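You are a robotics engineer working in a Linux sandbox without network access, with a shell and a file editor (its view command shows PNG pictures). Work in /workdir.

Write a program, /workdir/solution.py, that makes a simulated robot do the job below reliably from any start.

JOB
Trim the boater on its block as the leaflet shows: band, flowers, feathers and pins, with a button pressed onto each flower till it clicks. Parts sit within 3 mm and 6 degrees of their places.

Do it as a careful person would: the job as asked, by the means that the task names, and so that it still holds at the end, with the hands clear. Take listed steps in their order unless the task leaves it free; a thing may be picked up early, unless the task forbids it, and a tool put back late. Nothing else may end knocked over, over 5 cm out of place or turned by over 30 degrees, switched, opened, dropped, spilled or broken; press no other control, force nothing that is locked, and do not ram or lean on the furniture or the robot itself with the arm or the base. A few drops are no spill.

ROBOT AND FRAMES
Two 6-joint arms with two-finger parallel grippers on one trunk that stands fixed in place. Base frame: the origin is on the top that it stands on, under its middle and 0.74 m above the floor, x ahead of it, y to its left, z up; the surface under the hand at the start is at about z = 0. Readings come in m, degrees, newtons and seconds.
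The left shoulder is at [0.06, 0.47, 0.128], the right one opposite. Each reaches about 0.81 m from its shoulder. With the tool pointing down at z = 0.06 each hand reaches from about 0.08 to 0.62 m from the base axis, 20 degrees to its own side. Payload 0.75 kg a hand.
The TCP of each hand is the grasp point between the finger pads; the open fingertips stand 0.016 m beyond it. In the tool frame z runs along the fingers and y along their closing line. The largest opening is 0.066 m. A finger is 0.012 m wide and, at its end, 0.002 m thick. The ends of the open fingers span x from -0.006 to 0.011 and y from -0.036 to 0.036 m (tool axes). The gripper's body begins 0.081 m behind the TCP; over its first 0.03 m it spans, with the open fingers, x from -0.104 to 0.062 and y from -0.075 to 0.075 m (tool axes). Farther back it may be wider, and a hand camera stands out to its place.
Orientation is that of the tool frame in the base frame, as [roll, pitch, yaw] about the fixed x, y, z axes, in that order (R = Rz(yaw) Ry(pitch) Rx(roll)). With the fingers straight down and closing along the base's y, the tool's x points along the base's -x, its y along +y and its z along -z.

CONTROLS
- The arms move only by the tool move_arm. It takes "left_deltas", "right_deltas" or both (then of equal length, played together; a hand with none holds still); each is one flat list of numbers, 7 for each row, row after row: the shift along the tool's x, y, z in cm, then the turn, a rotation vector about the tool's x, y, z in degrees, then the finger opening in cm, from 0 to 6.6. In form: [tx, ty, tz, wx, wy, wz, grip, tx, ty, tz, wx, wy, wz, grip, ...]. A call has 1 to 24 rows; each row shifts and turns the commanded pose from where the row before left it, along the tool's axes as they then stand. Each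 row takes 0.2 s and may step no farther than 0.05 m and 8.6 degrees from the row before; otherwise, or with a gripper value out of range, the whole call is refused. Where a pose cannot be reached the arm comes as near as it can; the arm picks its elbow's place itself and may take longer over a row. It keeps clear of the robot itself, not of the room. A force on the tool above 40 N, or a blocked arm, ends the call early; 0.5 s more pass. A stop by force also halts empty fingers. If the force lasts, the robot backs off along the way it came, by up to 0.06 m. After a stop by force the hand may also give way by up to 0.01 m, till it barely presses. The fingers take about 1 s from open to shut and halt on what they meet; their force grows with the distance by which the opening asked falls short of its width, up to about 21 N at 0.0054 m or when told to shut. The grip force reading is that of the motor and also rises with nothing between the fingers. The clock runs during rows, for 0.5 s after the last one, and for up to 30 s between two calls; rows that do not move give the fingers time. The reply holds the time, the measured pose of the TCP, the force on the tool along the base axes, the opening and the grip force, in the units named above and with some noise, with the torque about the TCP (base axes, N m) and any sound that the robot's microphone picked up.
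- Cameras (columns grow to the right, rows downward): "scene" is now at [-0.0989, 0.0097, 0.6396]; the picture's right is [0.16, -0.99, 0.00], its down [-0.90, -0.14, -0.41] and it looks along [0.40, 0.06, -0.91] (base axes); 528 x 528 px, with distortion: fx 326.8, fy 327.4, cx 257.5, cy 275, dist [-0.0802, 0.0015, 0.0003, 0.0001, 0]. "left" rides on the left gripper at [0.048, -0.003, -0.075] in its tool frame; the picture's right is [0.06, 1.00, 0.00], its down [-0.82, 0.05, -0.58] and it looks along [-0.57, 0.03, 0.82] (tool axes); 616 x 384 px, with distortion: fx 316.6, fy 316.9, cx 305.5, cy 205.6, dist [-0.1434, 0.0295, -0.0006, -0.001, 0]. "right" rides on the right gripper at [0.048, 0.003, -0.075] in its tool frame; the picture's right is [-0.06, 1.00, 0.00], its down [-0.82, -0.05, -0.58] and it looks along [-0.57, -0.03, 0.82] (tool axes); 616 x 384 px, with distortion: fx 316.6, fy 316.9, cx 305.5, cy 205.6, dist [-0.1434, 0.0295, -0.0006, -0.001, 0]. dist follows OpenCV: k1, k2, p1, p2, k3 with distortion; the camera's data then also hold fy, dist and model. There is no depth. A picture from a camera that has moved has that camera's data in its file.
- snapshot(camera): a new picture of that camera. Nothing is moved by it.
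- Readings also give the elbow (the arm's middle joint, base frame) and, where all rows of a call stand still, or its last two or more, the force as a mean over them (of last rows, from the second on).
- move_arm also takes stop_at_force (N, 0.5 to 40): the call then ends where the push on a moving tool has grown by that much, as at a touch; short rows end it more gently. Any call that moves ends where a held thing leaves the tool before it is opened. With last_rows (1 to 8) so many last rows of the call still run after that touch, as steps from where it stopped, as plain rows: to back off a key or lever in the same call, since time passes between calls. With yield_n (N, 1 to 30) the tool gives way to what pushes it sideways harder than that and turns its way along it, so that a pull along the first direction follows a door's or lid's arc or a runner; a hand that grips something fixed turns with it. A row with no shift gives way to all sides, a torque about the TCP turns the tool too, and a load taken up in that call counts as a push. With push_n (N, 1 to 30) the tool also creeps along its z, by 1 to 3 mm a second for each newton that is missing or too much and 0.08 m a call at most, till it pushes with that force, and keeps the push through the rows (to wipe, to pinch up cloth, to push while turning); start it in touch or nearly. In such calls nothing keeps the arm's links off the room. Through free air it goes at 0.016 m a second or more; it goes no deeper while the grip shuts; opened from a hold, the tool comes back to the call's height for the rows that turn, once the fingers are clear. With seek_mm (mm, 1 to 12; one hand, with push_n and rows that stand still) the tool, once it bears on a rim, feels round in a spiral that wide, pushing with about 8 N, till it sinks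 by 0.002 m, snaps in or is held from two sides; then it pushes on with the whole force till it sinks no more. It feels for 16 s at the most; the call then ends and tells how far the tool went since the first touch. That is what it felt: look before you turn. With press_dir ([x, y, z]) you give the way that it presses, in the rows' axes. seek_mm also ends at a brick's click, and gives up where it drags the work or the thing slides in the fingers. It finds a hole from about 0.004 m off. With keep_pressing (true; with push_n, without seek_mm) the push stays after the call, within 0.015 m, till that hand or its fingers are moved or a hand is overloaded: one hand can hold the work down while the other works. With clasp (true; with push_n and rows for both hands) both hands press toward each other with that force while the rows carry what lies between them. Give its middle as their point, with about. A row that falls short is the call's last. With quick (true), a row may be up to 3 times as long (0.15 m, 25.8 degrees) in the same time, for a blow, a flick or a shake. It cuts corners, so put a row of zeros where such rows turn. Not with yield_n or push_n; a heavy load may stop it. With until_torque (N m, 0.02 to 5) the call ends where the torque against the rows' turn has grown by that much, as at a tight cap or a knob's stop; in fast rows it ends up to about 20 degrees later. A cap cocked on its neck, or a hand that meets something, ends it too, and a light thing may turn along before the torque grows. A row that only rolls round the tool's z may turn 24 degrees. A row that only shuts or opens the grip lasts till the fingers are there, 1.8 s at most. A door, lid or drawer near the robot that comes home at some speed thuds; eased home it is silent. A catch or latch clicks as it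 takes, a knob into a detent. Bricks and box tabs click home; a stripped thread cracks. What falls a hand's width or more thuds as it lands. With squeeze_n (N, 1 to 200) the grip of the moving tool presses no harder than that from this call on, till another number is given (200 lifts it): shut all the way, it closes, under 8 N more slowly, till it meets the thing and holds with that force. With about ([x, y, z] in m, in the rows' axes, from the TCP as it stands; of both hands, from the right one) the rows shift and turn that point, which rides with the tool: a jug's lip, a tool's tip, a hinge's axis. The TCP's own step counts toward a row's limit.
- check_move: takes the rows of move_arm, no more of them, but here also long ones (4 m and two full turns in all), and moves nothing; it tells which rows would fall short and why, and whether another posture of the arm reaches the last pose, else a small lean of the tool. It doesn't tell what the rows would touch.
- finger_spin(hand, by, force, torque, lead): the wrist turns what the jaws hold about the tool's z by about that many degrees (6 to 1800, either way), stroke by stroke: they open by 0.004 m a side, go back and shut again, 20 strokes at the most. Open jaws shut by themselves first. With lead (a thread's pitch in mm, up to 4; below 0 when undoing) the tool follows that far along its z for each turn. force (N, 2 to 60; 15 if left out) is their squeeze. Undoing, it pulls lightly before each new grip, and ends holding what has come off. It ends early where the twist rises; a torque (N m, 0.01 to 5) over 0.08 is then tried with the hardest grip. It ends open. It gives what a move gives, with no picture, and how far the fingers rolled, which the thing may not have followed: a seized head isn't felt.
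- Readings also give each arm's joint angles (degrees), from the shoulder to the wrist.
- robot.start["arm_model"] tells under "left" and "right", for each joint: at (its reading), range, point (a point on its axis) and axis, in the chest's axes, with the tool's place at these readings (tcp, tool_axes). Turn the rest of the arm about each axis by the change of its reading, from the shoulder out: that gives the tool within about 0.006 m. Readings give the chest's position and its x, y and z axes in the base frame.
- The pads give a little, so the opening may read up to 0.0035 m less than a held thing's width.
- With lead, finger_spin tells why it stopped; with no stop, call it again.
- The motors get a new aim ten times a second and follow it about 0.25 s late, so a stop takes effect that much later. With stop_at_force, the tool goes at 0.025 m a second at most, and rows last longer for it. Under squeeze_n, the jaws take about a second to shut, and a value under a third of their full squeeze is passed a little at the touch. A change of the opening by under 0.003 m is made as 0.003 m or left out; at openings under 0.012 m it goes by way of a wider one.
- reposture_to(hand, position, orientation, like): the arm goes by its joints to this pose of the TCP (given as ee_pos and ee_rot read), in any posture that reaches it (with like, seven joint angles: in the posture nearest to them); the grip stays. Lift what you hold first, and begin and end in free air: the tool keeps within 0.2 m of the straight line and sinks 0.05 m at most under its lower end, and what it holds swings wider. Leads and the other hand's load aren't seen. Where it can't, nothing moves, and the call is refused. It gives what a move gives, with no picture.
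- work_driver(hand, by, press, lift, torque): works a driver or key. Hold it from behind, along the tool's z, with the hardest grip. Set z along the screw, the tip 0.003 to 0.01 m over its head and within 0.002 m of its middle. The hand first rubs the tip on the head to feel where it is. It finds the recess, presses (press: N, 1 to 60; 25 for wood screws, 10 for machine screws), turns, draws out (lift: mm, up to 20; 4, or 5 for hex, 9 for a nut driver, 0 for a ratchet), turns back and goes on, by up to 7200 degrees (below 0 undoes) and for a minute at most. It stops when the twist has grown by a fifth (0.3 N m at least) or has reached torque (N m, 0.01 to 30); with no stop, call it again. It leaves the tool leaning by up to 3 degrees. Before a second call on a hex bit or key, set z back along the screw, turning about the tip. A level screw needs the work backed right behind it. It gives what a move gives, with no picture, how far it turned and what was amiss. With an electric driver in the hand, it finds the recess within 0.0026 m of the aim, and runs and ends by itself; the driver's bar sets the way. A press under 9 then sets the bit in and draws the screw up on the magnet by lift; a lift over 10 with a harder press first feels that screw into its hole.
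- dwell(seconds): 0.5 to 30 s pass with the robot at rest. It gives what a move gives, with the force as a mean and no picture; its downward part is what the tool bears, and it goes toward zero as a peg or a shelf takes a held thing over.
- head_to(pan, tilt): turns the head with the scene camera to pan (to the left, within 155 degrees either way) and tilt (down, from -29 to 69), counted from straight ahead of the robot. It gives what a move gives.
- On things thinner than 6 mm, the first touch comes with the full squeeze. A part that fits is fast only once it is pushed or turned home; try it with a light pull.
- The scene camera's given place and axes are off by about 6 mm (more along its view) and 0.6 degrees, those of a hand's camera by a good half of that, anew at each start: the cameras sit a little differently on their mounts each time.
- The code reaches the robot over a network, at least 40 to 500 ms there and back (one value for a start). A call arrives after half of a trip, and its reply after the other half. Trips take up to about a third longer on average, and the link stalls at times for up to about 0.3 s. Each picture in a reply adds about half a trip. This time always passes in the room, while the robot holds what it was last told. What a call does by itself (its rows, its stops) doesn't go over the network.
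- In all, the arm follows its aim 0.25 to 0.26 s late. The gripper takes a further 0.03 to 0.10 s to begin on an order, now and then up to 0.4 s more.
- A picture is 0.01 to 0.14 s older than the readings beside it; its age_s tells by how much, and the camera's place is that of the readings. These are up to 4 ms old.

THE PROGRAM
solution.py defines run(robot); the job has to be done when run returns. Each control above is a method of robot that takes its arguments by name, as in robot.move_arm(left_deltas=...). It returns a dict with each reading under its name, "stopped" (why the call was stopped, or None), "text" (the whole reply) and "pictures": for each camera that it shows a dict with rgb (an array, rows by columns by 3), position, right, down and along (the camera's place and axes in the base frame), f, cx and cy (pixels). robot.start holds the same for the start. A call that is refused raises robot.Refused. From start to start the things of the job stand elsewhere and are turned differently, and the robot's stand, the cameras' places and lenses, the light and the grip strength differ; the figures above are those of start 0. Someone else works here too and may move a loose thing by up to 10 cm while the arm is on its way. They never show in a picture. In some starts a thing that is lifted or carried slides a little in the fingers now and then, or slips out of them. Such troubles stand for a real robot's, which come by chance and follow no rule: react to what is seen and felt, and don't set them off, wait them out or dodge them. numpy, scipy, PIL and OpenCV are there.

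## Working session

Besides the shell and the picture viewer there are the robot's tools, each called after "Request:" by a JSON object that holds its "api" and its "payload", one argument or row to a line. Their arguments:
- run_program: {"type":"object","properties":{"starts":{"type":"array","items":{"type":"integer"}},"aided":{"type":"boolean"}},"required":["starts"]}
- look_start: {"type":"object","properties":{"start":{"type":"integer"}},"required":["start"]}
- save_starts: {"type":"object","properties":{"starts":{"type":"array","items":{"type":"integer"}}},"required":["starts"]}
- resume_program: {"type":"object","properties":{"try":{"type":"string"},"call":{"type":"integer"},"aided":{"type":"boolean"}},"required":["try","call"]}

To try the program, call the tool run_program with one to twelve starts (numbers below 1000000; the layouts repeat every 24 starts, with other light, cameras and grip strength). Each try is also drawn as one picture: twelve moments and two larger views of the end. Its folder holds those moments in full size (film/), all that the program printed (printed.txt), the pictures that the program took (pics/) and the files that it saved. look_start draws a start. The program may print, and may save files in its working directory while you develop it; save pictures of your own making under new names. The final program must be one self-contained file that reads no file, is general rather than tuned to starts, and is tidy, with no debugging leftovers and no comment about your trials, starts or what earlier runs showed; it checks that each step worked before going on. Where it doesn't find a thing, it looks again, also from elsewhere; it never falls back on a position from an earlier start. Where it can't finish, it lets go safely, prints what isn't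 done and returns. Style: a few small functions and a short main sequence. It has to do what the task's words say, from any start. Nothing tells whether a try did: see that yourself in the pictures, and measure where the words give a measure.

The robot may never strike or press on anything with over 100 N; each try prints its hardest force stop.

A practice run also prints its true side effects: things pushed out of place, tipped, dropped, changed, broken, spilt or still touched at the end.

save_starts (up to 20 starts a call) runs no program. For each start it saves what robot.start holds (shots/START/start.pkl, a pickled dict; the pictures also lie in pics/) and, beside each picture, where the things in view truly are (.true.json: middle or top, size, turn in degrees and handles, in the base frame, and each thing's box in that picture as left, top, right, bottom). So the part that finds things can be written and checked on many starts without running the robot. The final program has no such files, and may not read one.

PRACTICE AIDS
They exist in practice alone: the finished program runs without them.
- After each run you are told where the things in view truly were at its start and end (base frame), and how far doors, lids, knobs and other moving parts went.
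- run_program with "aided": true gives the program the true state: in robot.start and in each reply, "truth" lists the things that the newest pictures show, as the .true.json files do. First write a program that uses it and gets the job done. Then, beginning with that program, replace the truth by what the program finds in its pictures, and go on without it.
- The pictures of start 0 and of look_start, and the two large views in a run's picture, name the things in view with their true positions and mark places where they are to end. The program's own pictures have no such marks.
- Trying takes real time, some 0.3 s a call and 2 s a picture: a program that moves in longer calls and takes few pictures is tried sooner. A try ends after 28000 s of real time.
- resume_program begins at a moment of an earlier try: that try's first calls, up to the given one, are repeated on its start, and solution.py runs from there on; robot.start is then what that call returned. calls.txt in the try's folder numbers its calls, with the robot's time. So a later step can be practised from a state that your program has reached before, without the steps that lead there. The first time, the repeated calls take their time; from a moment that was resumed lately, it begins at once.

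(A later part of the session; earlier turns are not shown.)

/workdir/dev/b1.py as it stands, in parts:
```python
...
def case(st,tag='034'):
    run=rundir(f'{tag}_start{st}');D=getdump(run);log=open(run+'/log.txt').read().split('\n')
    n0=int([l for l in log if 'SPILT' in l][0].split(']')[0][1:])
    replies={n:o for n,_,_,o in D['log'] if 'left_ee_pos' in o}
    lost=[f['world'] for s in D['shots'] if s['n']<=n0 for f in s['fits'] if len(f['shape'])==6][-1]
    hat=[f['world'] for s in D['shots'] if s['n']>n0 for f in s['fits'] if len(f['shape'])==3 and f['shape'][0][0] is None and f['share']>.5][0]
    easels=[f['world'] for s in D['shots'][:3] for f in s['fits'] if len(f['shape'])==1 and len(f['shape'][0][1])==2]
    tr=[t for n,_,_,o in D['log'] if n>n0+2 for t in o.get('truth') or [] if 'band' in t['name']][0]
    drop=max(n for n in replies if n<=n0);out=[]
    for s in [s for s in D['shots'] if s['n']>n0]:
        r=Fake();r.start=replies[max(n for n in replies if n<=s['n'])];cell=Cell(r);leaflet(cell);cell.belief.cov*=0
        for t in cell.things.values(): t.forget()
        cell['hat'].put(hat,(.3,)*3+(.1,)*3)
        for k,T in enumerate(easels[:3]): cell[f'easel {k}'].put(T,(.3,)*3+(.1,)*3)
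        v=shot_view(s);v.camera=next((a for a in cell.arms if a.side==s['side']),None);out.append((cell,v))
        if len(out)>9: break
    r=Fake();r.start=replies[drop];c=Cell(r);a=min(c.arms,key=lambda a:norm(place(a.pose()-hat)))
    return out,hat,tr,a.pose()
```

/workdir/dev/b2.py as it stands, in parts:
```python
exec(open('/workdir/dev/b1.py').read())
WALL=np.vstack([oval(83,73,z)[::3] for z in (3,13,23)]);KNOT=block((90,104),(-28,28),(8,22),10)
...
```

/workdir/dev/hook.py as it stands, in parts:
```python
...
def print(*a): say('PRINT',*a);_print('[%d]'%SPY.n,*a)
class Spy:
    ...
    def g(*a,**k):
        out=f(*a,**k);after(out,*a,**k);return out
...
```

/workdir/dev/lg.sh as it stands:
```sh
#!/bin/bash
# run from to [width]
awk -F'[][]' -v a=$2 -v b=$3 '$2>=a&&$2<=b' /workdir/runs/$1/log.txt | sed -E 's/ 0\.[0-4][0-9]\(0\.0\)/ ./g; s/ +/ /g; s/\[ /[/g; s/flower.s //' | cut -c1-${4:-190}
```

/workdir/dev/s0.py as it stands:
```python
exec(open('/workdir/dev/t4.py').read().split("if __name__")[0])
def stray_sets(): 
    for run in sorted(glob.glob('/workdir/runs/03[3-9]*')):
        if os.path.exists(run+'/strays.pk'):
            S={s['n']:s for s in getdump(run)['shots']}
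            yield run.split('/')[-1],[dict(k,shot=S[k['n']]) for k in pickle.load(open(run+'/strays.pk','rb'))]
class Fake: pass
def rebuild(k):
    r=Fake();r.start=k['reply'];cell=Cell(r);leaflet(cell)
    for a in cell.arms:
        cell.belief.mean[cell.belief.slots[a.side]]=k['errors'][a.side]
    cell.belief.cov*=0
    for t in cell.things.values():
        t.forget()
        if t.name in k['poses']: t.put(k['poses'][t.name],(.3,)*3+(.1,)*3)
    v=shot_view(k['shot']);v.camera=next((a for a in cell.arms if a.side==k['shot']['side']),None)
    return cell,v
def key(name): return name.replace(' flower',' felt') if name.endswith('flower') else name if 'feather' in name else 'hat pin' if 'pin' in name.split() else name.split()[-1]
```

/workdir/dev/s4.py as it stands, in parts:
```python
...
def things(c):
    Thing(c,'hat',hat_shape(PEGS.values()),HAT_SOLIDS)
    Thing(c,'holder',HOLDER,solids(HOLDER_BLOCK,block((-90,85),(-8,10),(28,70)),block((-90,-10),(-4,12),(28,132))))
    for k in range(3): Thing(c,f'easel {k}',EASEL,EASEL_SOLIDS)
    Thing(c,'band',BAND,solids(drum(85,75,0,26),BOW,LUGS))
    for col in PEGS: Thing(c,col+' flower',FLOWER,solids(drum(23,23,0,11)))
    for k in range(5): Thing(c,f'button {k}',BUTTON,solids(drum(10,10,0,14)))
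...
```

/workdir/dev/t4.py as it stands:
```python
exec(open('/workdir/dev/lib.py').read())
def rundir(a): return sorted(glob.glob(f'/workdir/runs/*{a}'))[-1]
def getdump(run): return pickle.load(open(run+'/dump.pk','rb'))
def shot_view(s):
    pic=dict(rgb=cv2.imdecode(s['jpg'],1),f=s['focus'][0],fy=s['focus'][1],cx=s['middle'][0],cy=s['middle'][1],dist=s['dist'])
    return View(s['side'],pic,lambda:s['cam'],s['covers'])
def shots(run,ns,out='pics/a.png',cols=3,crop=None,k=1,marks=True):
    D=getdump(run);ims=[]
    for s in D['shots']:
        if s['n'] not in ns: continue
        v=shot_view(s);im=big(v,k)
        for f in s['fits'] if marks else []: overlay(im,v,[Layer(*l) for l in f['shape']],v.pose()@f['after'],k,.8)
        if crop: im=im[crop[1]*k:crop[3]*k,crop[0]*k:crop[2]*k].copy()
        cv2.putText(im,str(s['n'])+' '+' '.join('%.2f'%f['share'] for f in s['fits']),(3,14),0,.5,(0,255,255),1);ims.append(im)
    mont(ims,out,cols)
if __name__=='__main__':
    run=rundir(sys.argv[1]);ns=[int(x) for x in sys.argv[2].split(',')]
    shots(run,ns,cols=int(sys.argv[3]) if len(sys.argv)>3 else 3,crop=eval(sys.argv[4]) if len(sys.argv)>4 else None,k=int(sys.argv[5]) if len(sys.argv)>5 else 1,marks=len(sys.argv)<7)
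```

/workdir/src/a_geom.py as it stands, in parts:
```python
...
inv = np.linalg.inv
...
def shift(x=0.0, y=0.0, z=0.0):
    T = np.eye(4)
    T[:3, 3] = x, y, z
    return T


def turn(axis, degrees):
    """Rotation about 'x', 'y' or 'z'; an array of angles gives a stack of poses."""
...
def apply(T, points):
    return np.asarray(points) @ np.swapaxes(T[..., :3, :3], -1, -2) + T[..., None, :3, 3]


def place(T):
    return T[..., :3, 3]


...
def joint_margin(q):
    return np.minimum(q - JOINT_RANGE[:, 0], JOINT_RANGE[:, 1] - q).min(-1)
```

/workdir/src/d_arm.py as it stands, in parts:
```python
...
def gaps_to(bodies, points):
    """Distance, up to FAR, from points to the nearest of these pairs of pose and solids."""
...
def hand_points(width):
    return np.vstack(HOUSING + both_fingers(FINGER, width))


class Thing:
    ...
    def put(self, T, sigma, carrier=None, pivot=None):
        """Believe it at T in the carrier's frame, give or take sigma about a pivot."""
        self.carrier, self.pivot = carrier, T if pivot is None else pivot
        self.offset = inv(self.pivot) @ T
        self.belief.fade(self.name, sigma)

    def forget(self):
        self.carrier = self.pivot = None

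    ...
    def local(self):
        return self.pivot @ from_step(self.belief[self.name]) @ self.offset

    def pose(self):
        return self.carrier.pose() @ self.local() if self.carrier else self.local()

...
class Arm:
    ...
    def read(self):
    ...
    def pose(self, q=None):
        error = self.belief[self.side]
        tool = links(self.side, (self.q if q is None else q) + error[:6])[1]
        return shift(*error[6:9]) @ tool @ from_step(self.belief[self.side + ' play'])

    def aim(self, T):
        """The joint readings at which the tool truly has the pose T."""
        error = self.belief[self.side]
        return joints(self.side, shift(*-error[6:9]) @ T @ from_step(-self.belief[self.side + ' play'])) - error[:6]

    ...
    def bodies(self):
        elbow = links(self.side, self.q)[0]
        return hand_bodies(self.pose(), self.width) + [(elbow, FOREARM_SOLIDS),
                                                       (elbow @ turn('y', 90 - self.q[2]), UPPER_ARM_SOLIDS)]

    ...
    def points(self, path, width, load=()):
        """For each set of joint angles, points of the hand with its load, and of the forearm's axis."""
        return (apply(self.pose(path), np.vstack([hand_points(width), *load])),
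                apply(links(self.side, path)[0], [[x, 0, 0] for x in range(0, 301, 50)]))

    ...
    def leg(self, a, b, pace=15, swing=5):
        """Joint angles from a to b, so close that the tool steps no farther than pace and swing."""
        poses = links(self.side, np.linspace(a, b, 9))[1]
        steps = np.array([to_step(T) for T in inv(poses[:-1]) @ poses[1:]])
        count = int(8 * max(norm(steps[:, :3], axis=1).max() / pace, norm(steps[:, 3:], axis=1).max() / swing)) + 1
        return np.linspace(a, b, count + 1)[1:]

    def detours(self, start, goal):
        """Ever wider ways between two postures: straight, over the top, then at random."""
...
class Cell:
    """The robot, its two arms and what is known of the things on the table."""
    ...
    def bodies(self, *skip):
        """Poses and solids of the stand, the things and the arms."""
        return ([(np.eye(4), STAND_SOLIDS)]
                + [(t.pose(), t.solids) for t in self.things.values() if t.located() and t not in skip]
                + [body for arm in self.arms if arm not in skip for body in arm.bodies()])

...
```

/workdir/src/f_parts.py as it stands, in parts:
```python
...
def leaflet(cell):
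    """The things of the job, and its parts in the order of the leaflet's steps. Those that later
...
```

View /workdir/pics/a.png

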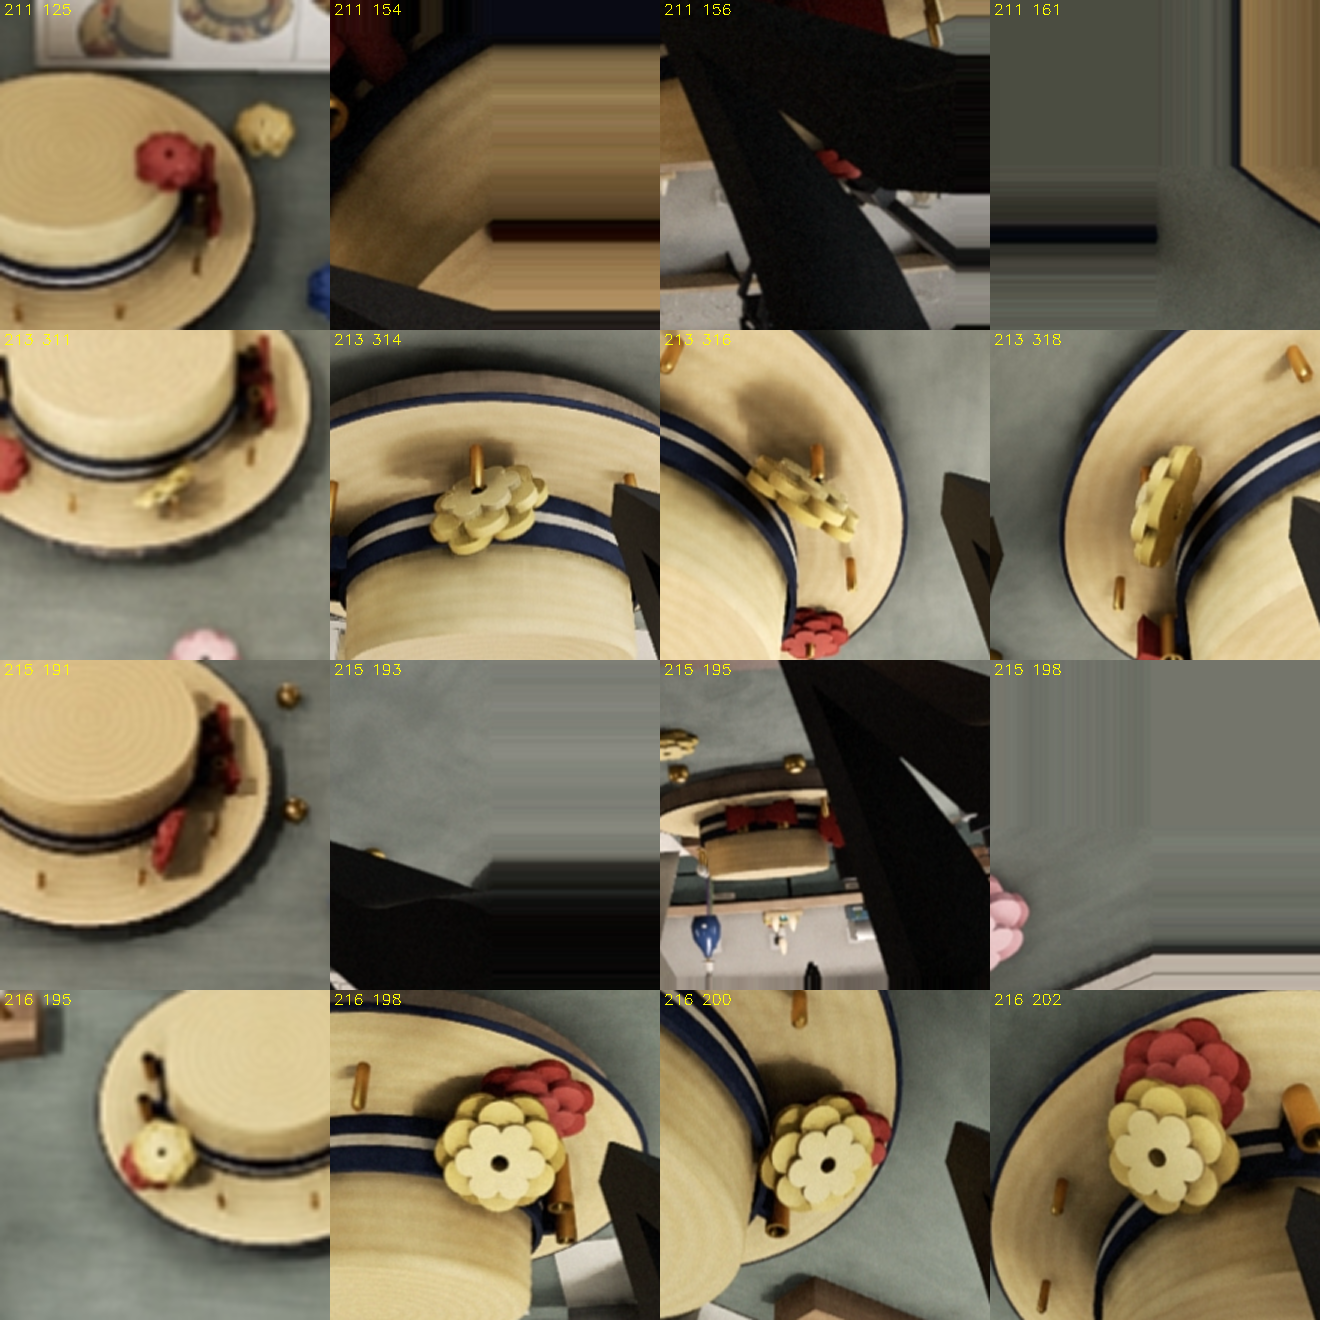

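```bash
cd /workdir && cat > dev/x1.py <<'E'
exec(open('/workdir/dev/b1.py').read())
D=getdump(rundir('035_start212'));replies={n:o for n,_,_,o in D['log'] if 'left_ee_pos' in o}
r=Fake();r.start=replies[max(n for n in replies if n<=71)];cell=Cell(r);leaflet(cell)
for t in cell.things.values(): t.forget()
cell['hat'].put(shift(334,15),(.3,)*6);cell['holder'].put(shift(418,296)@turn('z',-89),(.3,)*6)
arm=cell.arms[1];b=cell['band'];g=b.kind.grips[3];b.grip=g;b.put(inv(g.tool),(.3,)*6,arm)
print(arm.q,place(arm.pose()),place(b.pose()))
for yaw in range(0,360,30):
    T=shift(97.5,103.5,35)@turn('z',yaw)@g.tool;q=arm.aim(T)
    if joint_margin(q)>2: print(yaw,q)
E
python3 dev/x1.py; dev/lg.sh 035_start212 72 104 170 | grep -v "descend\|glance" | tail -12
cat > solution.py <<'E'
import numpy as np
def run(robot):
    def show(t,r): print(t,np.round(np.array(r['right_ee_pos'])*1e3,1),r['right_ee_rot'],r['right_joint angles'],r['time'],r['stopped'],[v for k,v in r.items() if 'reach' in k],r['right_gripper_width'])
    r=robot.start;show('start',r)
    r=robot.move_arm(right_deltas=[0,0,0,0,0,0,3]*5);show('still',r)
    for k in range(3):
        r=robot.reposture_to(hand='right',position=list(r['right_ee_pos']),orientation=list(r['right_ee_rot']),like=list(r['right_joint angles']));show('repo',r)
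        r=robot.move_arm(right_deltas=[0,0,0,0,0,0,3]*3);show('still',r)
    print(r['text'][:100])
    r=robot.move_arm(right_deltas=[-4,0,0,0,0,0,3]*16);show('far',r)
    r=robot.move_arm(right_deltas=[0,0,0,0,0,0,3]*3);show('still',r)
    r=robot.move_arm(right_deltas=[4,0,0,0,0,0,3]*3+[0,0,0,0,0,0,3]*3);show('back 120',r)
    r=robot.reposture_to(hand='right',position=[.2,-.49,.26],orientation=[180,0,180]);show('repo home',r);print(r['text'][:600])
    r=robot.move_arm(right_deltas=[0,0,0,0,0,0,3]*3);show('still',r)
    r=robot.reposture_to(hand='right',position=[.15,-.1,.15],orientation=[180,0,180]);show('repo',r)
    r=robot.move_arm(right_deltas=[0,0,0,0,0,0,3]+[2,1,0,0,0,0,3]*10+[0,0,-2,0,0,0,3]*5);show('body',r)
    r=robot.move_arm(right_deltas=[0,0,0,0,0,0,3]*3);show('still',r)
    r=robot.move_arm(right_deltas=[-2,-1,0,0,0,0,3]*3+[0,0,0,0,0,0,3]*3);show('back 60,30',r)
E
```

```text
[ 81.5   0.  110.2 -33.4  35.7 -13.9] [191.3 -24.5 176.9] [252.3 -89.8 130.1]
0 [ 96.   53.6  36.3  -0.   90.1 -84. ]
30 [  95.2   38.7   64.    -0.    77.3 -114.8]
60 [  91.3   30.8   77.9   -0.    71.3 -148.7]
120 [ 80.   32.2  75.4   0.   72.3 140. ]
150 [ 76.9  41.5  58.8   0.   79.6 106.9]
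180 [76.7 61.4 20.9  0.  97.6 76.7]
[75] relay [97.5 103.5 0. ]
[78] !! move_arm the right upper arm leant on something, up to 9 N
[79] !! move_arm the right upper arm leant on something, up to 5 N
[79] relay [97.5 103.5 0. ]
[84] hold r 0.98(0.5) 0.92(7.7) band [97.7 99.5 22.4] yaw 151.2 tilt 5.0 TRUE [101. 106. 36.] 151.0 5 | in hand [-1. 3.1 -5.2 0.3 4.6 1.8] w47.9
[88] hold r 0.99(0.3) 0.92(2.5) band [96.9 103.5 11. ] yaw 149.9 tilt 4.5 TRUE [101. 110. 24.] 150.0 4 | in hand [-1. 3.1 -5.3 0.2 4.7 1.8] w47.9
[92] hold r 1.00(0.2) 0.94(1.3) band [97.5 104.2 5.1] yaw 150.0 tilt 3.7 TRUE [101. 111. 18.] 150.0 3 | in hand [-0.8 3.1 -4. 0.4 3.9 1.8] w47.9
[94] hold r 1.00(0.1) 0.93(1.0) band [97.3 103.5 3.2] yaw 149.7 tilt 2.7 TRUE [101. 110. 17.] 150.0 2 | in hand [-0.5 3.2 -2.1 0.4 2.7 1.8] w47.9
[99] rest 1.00(0.3) 0.96(1.1) band [97.7 102.9 -0.2] yaw 149.6 tilt 0.4 TRUE [102. 109. 13.] 150.0 0 off 
[99] let go hat [342. 20. 55.] -90.0 0 band [102. 109. 13.] 150.0 0
[104] PRINT hat yaw 0 | bba -240,93,-25 y-120 t0 BAD
[104] PRINT calls 104 pictures 26 time 267.6 cpu 60 MB 436
```

Request:
{"api": "run_program", "payload": {
  "starts": [0],
  "aided": true
}}

```text
start 0: the program ran to its end; ended at 24 s after 16 calls; force stops 0; side effects: none; picture: runs/036_start0/film.png
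truly, at the start (base frame, m): navy hat band middle [0.162, 0.279, 0.013], turned -178.0 degrees; green feather middle [0.352, 0.391, 0.07], turned -83.0 degrees; pearl hat pin middle [0.362, 0.292, 0.038], turned -83.0 degrees; purple feather middle [0.358, 0.341, 0.07], turned -83.0 degrees; pearl hat pin middle [0.368, 0.242, 0.038], turned -83.0 degrees; red felt flower middle [0.157, -0.089, 0.006], turned -156.0 degrees; yellow felt flower middle [0.096, 0.114, 0.006], turned -107.0 degrees; pink felt flower middle [0.046, -0.182, 0.006], turned -106.0 degrees; blue felt flower middle [0.196, -0.249, 0.006], turned 85.0 degrees; gilt press button middle [0.227, -0.194, 0.007], turned 107.0 degrees; gilt press button middle [0.267, -0.234, 0.007], turned -24.0 degrees; gilt press button middle [0.379, -0.23, 0.007], turned 63.0 degrees; gilt press button middle [0.291, -0.19, 0.007], turned 103.0 degrees; plain boater middle [0.292, 0.02, 0.055], turned -90.0 degrees; leaflet middle [0.537, -0.153, 0.133], turned -92.0 degrees; feather holder middle [0.359, 0.316, 0.014], turned -83.0 degrees
truly, at the end (base frame, m): navy hat band middle [0.162, 0.279, 0.013], turned -178.0 degrees; green feather middle [0.352, 0.391, 0.07], turned -83.0 degrees; pearl hat pin middle [0.362, 0.292, 0.038], turned -83.0 degrees; purple feather middle [0.358, 0.341, 0.07], turned -83.0 degrees; pearl hat pin middle [0.368, 0.242, 0.038], turned -83.0 degrees; red felt flower middle [0.157, -0.089, 0.006], turned -156.0 degrees; yellow felt flower middle [0.096, 0.114, 0.006], turned -107.0 degrees; pink felt flower middle [0.046, -0.182, 0.006], turned -106.0 degrees; gilt press button middle [0.267, -0.234, 0.007], turned -24.0 degrees; gilt press button middle [0.379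, -0.23, 0.007], turned 63.0 degrees; gilt press button middle [0.291, -0.19, 0.007], turned 103.0 degrees; plain boater middle [0.292, 0.02, 0.055], turned -90.0 degrees; feather holder middle [0.359, 0.316, 0.014], turned -83.0 degrees; leaflet middle [0.526, 0.31, 0.133], turned 90.0 degrees; short brim piece middle [0.29, -0.39, 0.012], turned 90.0 degrees
[-178.8, -0.9, -179.8] [53.9, 29.3, 0.0, 44.4, 0.0, 107.8, 53.6] 2.8 None [] 0.0301
still [343.8 -81.1 244.2] [-178.7, -0.9, -179.8] [53.9, 29.3, 0.0, 44.5, 0.0, 107.8, 53.6] 4.1 None [] 0.0301
repo [344.2 -80.7 240.8] [-178.4, -1.2, -179.8] [53.9, 29.7, 0.0, 44.6, 0.0, 107.7, 53.6] 4.9 None [] 0.0301
still [344.2 -80.7 240.5] [-178.3, -1.2, -179.8] [53.9, 29.7, 0.0, 44.7, 0.0, 107.7, 53.6] 6.1 None [] 0.0301
repo [344.3 -80.4 237.2] [-178.0, -1.4, -179.8] [53.9, 30.0, 0.0, 44.8, 0.0, 107.7, 53.6] 7.0 None [] 0.0301
still [344.3 -80.5 236.8] [-178.0, -1.5, -179.8] [53.9, 30.0, 0.0, 44.8, 0.0, 107.7, 53.6] 8.2 None [] 0.0301
time: 8.2
left_ee_pos: [0.2878, 0.2059, 0.292]
left_ee_rot: [179.5, -0.5, 179.8]
left_wrist_force: [
far [392.8 -78.7 231.7] [-177.6, -1.9, 179.9] [49.7, 47.3, 0.0, 14.1, -0.1, 121.6, 49.6] 9.4 None ['row 2 (row 2: the arm is stretched; short by 0.032 m and 0.0 degrees)'] 0.0301
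still [392.8 -78.6 231.7] [-177.6, -1.9, 179.9] [49.7, 47.3, 0.0, 14.0, -0.1, 121.7, 49.6] 10.6 None [] 0.0301
back 120 [271.2 -77.1 226.5] [-176.5, -2.1, -179.6] [61.6, 21.0, 0.0, 61.6, 0.2, 101.5, 61.1] 12.7 None [] 0.0301
repo home [ 201.6 -489.3  258.7] [179.8, -0.4, 180.0] [-7.9, -40.3, 0.0, 118.1, 0.1, 102.7, -8.0] 14.8 None [] 0.0301
time: 14.8
left_ee_pos: [0.2879, 0.2058, 0.2919]
left_ee_rot: [179.5, -0.4, 179.8]
left_wrist_force: [0.7, 0.1, 0.4]
left_wrist_torque: [0.09, 0.02, 0.03]
left_gripper_width: 0.0661
left_grip_force: 0.1
left_joint angles: [49.2, -0.3, 0.0, 78.1, 0.0, 102.9, 49.0]
left_elbow: [0.0979, 0.4258, 0.428]
right_ee_pos: [0.2016, -0.4893, 0.2587]
right_ee_rot: [179.8, -0.4, 180.0]
right_wrist_force: [4.7, -0.4, 4.1]
right_wrist_torque: [-0.03, -0.19, -0.01]
right_gripper_width: 0.0301
right_grip_force: 0.1
right_joint angles: [-7.9, -40.3, 0.0, 118.1, 0.1, 102.7, -8.0]
right_elbow: [-0.0872, -0.4491, 0
still [ 201.1 -489.6  258.3] [179.8, -0.5, -179.9] [-8.1, -40.4, 0.0, 118.3, 0.1, 102.7, -8.2] 16.1 None [] 0.0301
repo [ 149.9 -105.5  144.4] [-178.9, -0.4, -179.8] [76.1, 5.7, 0.0, 99.0, 0.2, 76.4, 75.8] 18.5 None [] 0.0301
body [ 15.2 -35.7 143.9] [-179.0, 0.0, -179.8] [95.9, 17.1, 0.0, 83.2, 0.1, 80.6, 95.6] 20.8 None ["row 8 (row 8: the arm would meet the robot's body; short by 0.006 m and 0.0 degrees)"] 0.0301
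still [ 15.1 -35.3 144. ] [-179.0, 0.0, -179.9] [95.9, 17.1, 0.0, 83.1, 0.1, 80.7, 95.7] 22.0 None [] 0.0301
back 60,30 [ 71.9 -62.1 136.6] [-178.2, -0.1, -180.0] [88.3, 12.5, 0.0, 91.3, 0.1, 78.0, 88.2] 23.8 None [] 0.0301
```

```bash
cd /workdir && python3 - <<'E'
exec(open('/workdir/dev/t4.py').read().split("if __name__")[0])
for f in sorted(glob.glob('runs/0[23]*/log.txt')):
    if 'out of reach' not in open(f).read(): continue
    D=getdump(os.path.dirname(f))
    for n,name,kw,o in D['log']:
        for k,v in o.items():
            if 'out of reach' in k:
                side=k.split()[0];q=np.array(o[side+'_joint angles']);oth='left' if side=='right' else 'right'
                print(f[5:17],n,side[0],len(kw.get(side+'_deltas',[]))//7,v[:6],v[22:70],np.array(o[side+'_ee_pos'])*1e3,np.delete(q,2).round(),'| other',np.array(o[oth+'_ee_pos'])*1e3)
E
```

```text
027_start59/ 528 r 9 row 4  would meet the robot's body; short by 0.005 m an [-106.7  -26.2  133.2] [123.  34.  65. -32.  97. 124.] | other [204.  481.6 258.8]
027_start59/ 588 r 9 row 4  would meet the robot's body; short by 0.003 m an [-104.5  -26.6  129.5] [123.  33.  67. -32.  96. 124.] | other [204.  481.3 258.9]
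031_start123 628 r 9 row 5  would meet the robot's body; short by 0.005 m an [-102.9  -33.9  126.1] [122.  33.  67. -28.  97. 125.] | other [197.2 485.7 247.3]
032_start125 162 r 9 row 4  would meet the robot's body; short by 0.011 m an [-107.7  -39.6  129.3] [123.  31.  70. -28.  95. 121.] | other [196.3 485.5 259.4]
032_start131 578 l 9 row 4  would meet the robot's body; short by 0.014 m an [-73.6  60.4 119.9] [120.  22.  85. -27.  84. 110.] | other [ 200.3 -503.2  256.9]
033_start201 36 l 6 row 3  is stretched; short by 0.005 m and 0.0 degrees) [369.5  22.4 167. ] [ 58.  55.  12.  -7. 116.  -5.] | other [ 212.5 -487.2  260.3]
035_start210 397 r 13 row 1  would meet the robot's body; short by 0.009 m an [-75.4 -91.6 109.6] [110.  13.  96.  -0.  73. 111.] | other [192.1 495.6 258.9]
035_start211 379 r 9 row 3  would meet the robot's body; short by 0.007 m an [-100.6 -498.9  116.1] [-152.  -14.  134.  -15.   89.  152.] | other [190.  494.7 259.1]
035_start213 427 l 7 row 2  would meet the robot's body; short by 0.009 m an [-86.9 528.4 115.4] [-150.  -25.  138.   -7.   81.  153.] | other [ 188.4 -496.   257.2]
035_start213 434 l 9 row 5  would meet the robot's body; short by 0.007 m an [-106.5  434.7  115.2] [ 150.  -14.  133.   15.   88. -153.] | other [ 188.1 -495.9  257.1]
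035_start215 505 r 13 row 5  would meet the robot's body; short by 0.007 m an [ -34.1 -583.7   75.4] [-110.  -11.  140.  -15.   80.  154.] | other [201.9 481.3 256.5]
035_start215 506 r 20 row 1  would meet the robot's body; short by 0.008 m an [ -34.3 -584.1   75.6] [-110.  -11.  140.  -15.   80.  154.] | other [201.8 481.3 256.5]
035_start215 507 r 10 row 1  would meet the robot's body; short by 0.031 m an [ -34.4 -584.2   75.6] [-110.  -11.  140.  -15.   80.  154.] | other [201.8 481.3 256.4]
035_start215 508 r 24 row 1  would meet the robot's body; short by 0.008 m an [ -34.3 -584.4   75.8] [-110.  -11.  140.  -15.   80.  154.] | other [201.8 481.3 256.4]
035_start215 511 r 24 row 6  would meet the robot's body; short by 0.01 m and [ -23.6 -602.7   38. ] [-105.    1.  139.  -14.   75.  106.] | other [201.6 481.2 256.4]
035_start215 512 r 13 row 2  would meet the robot's body; short by 0.006 m an [ -23.1 -602.4   40.9] [-105.    0.  139.  -14.   76.  106.] | other [201.6 481.2 256.4]
035_start215 513 r 24 row 1  would meet the robot's body; short by 0.03 m and [ -23.  -602.2   41. ] [-105.    0.  139.  -14.   76.  106.] | other [201.6 481.2 256.4]
035_start215 515 r 24 row 6  would meet the robot's body; short by 0.01 m and [  13.8 -617.2   42.2] [-95.   2. 137. -10.  78.  78.] | other [201.5 481.2 256.4]
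035_start215 516 r 9 row 3  would meet the robot's body; short by 0.005 m an [  15.4 -616.4   46.1] [-95.   1. 137.  -9.  78.  78.] | other [201.5 481.2 256.4]
035_start215 517 r 24 row 1  would meet the robot's body; short by 0.026 m an [  15.4 -616.3   46.2] [-95.   0. 137.  -9.  78.  78.] | other [201.5 481.2 256.4]
035_start215 519 r 24 row 5  would meet the robot's body; short by 0.018 m an [  53.4 -620.3   53.9] [-86.  -1. 136.  -5.  80.  66.] | other [201.5 481.2 256.4]
035_start215 521 r 24 row 1  would meet the robot's body; short by 0.021 m an [  60.  -616.4   83.3] [-85.  -6. 134.  -4.  87.  68.] | other [201.5 481.2 256.5]
035_start215 523 r 24 row 2  would meet the robot's body; short by 0.006 m an [  75.2 -612.9   82.3] [-82.  -6. 135.  -1.  87.  69.] | other [201.4 481.1 256.6]
035_start217 274 l 9 row 3  would meet the robot's body; short by 0.008 m an [-103.1  466.3  119.1] [ 156.  -18.  136.   19.   87. -151.] | other [ 186.2 -496.7  261.9]
```

```bash
cd /workdir && grep -h "leant" runs/0[23]*/log.txt | cut -c1-120 | sed 's/^\[[0-9]*\]//' | sort | uniq -c | sort -rn | head; grep -l leant runs/0[23]*/log.txt; python3 - <<'E'
exec(open('/workdir/dev/t4.py').read().split("if __name__")[0])
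D=getdump(rundir('035_start212'));side='right'
for n,name,kw,o in D['log']:
    if 66<=n<=84 and side+'_joint angles' in o and name!='snapshot': print(n,len(kw.get(side+'_deltas',[]))//7,np.array(o[side+'_joint angles']),np.array(o[side+'_ee_pos'])*1e3,np.array(o['right_elbow'])*1e3,o['right_wrist_force'],[v[:100] for k,v in o.items() if 'lean' in k or 'lean' in str(v)])
E
```

```text
      1    !! move_arm the right upper arm leant on something, up to 9 N
      1    !! move_arm the right upper arm leant on something, up to 5 N
runs/035_start212/log.txt
66 3 [ 78.4  13.2   0.  109.3 -44.4  24.5  -3.3] [217.7   8.9  98. ] [  86.1 -345.9  406.9] [1.7, 8.0, -3.8] []
67 7 [ 81.5   3.2   0.  113.4 -38.9  30.7  -7.2] [191.8 -21.8 142.5] [  71. -395.  424.] [1.8, 8.4, -3.1] []
69 5 [ 81.5   3.    0.  113.5 -38.8  30.8  -7.4] [191.3 -22.8 142.5] [  71.3 -395.9  424. ] [1.3, 8.8, -1.3] []
70 8 [ 81.5   0.2   0.  110.2 -33.3  35.7 -14. ] [191.  -24.9 175.4] [  69.  -410.1  428.1] [0.4, 0.4, -5.8] []
71 5 [ 81.5   0.1   0.  110.1 -33.3  35.8 -14. ] [191.3 -24.5 176.9] [  68.9 -410.9  427.9] [1.2, 1.5, -4.9] []
72 5 [ 81.6   0.    0.  110.  -33.3  35.8 -14. ] [191.2 -24.2 178. ] [  68.9 -410.9  427.9] [1.0, 1.5, -3.7] []
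73 5 [ 81.6   0.    0.  109.9 -33.3  35.8 -14. ] [190.8 -23.9 179.1] [  68.9 -410.9  427.9] [0.7, 2.1, -3.2] []
74 5 [ 81.6  -0.1   0.  109.8 -33.3  35.8 -14. ] [190.6 -23.5 180.3] [  69.  -411.9  428. ] [1.0, 1.8, -2.4] []
75 5 [ 81.6  -0.2   0.  109.8 -33.3  35.8 -14. ] [190.7 -23.3 180.8] [  69.  -411.9  428. ] [0.3, 2.2, -2.0] []
76 7 [ 82.4  -6.3   0.  106.1 -28.7  45.  -20.6] [185.2 -42.9 235.7] [  63.  -444.1  433. ] [0.6, 0.4, -5.5] []
77 13 [ 56.1 -12.8   0.  107.5 -24.3  69.1 -26.9] [ 317.7 -223.7  234.1] [  55.  -477.1  434.2] [2.8, 4.9, -0.1] []
78 20 [ -8.1 -41.8   0.  118.    0.8 101.2  -8.7] [ 204.  -487.7  263.2] [ -94.  -448.   391.1] [7.2, -3.8, 2.6] ['']
79 6 [ -8.1 -39.7   0.  117.5   0.7 101.3  -8.3] [ 209.4 -488.7  260.5] [ -84.8 -449.8  397.2] [-3.1, -2.9, -5.4] ['']
80 6 [-10.  -39.5   0.  117.5   1.7 101.1  -9.9] [ 210.4 -490.5  260.4] [ -83.  -445.2  397.1] [-1.0, 1.5, 1.6] []
81 24 [62.2 27.   0.  61.8  0.  89.7 89.5] [290.4 -32.6 174.7] [ 147.9 -302.   368.1] [-5.5, -11.7, -4.7] []
82 10 [ 76.6  41.4   0.   49.6  -0.3  87.3 110.3] [187.7  63.7 108.5] [ 116.1 -232.8  314. ] [-3.5, -14.2, -2.8] []
83 7 [ 76.7  42.7   0.   57.4  -0.3  78.5 110.3] [186.9  62.4  55.4] [ 117.1 -229.2  308. ] [0.5, 2.2, 2.8] []
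```

View /workdir/runs/035_start212/film.png

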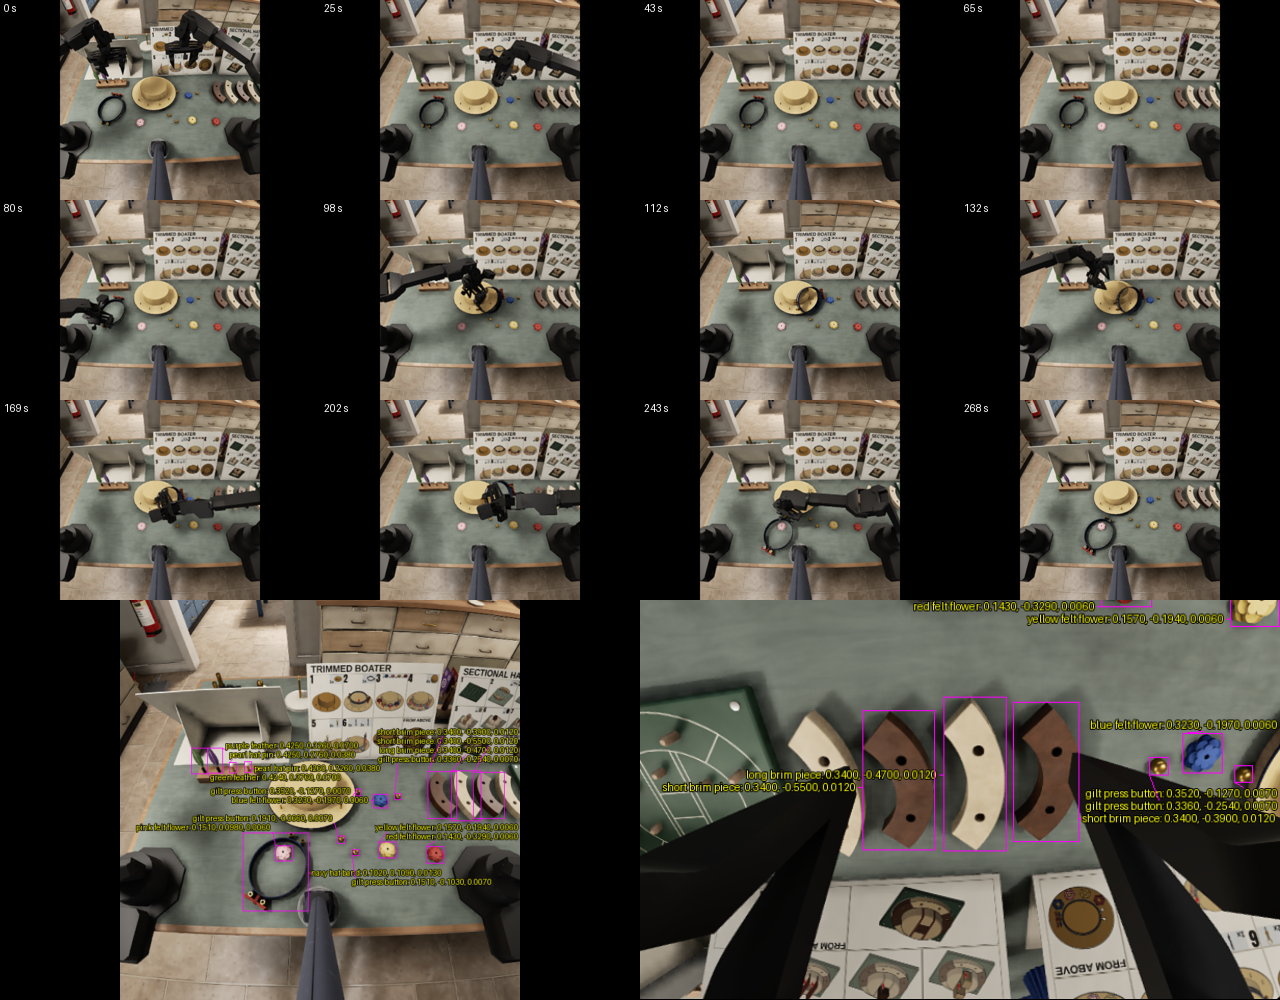

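```bash
cd /workdir && grep -m1 "^\[42\] survey" runs/035_start212/log.txt; cat >> dev/x1.py <<'E'
for name,xy in (('red flower',(134,-333)),('yellow flower',(149,-197)),('pink flower',(144,94)),('blue flower',(315,-200))): cell[name].put(shift(*xy),(.3,)*6)
cell['easel 0'].put(shift(481,-654),(.3,)*6);cell['easel 1'].put(shift(481,-189),(.3,)*6);cell['easel 2'].put(shift(668,304)@turn('z',180),(.3,)*6)
T=shift(97.5,103.5,35)@turn('z',150)@g.tool;self=arm;gap=20
held=b;bodies, load = self.cell.bodies(self, held), [apply(held.local(), held.cloud)]
def clearance(path):
    hand, forearm = self.points(path, 48, load);n=len(hand_points(48))
    G=gaps_to(bodies, hand)
    return np.c_[G[:,:n].min(1),G[:,n:].min(1), (hand[..., 2] - 10).min(1), (gaps_to(bodies, forearm) - 35).min(1)]
start,goal=self.q,self.aim(T);print(clearance(np.array([start,goal])))
for k,vias in enumerate(self.detours(start,goal)):
    way=[start,*vias,goal];path = np.vstack([self.leg(a, b) for a, b in zip(way, way[1:])]);c=clearance(path)
    if k<8: print(k,len(path),c.min(0),c.argmin(0))
E
python3 dev/x1.py | tail -11
```

```text
[42] survey hath(334,15) holh(418,296) eas0(481,-654) eas1(481,-189) eas2(668,304) banb? redf(134,-333) yelf(149,-197) pinf(144,94) bluf(315,-200) redb(326,-257) yelb(183,-68) pinb(142,-105) blub(390,-152)
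180 [76.7 61.4 20.9  0.  97.6 76.7]
[[23.7 60.  67.9 25. ]
 [20.7 18.7 25.  25. ]]
0 32 [ 20.7 -27.9  10.1  25. ] [31 23 12  0]
1 38 [ 20.7 -23.3  25.   25. ] [37 21 37  0]
2 41 [ 20.7 -23.5  25.   25. ] [40 24 40  0]
3 44 [ 20.7 -22.6  25.   25. ] [43 24 43  0]
4 50 [ 20.7 -23.8  25.   25. ] [49 24 49  0]
5 45 [ 20.7 -22.2  25.   25. ] [44 22 44  0]
6 54 [ 20.7 -22.4  25.   25. ] [53 32 53  0]
7 41 [  5.7 -26.5  25.   25. ] [ 6 21 40  0]
```

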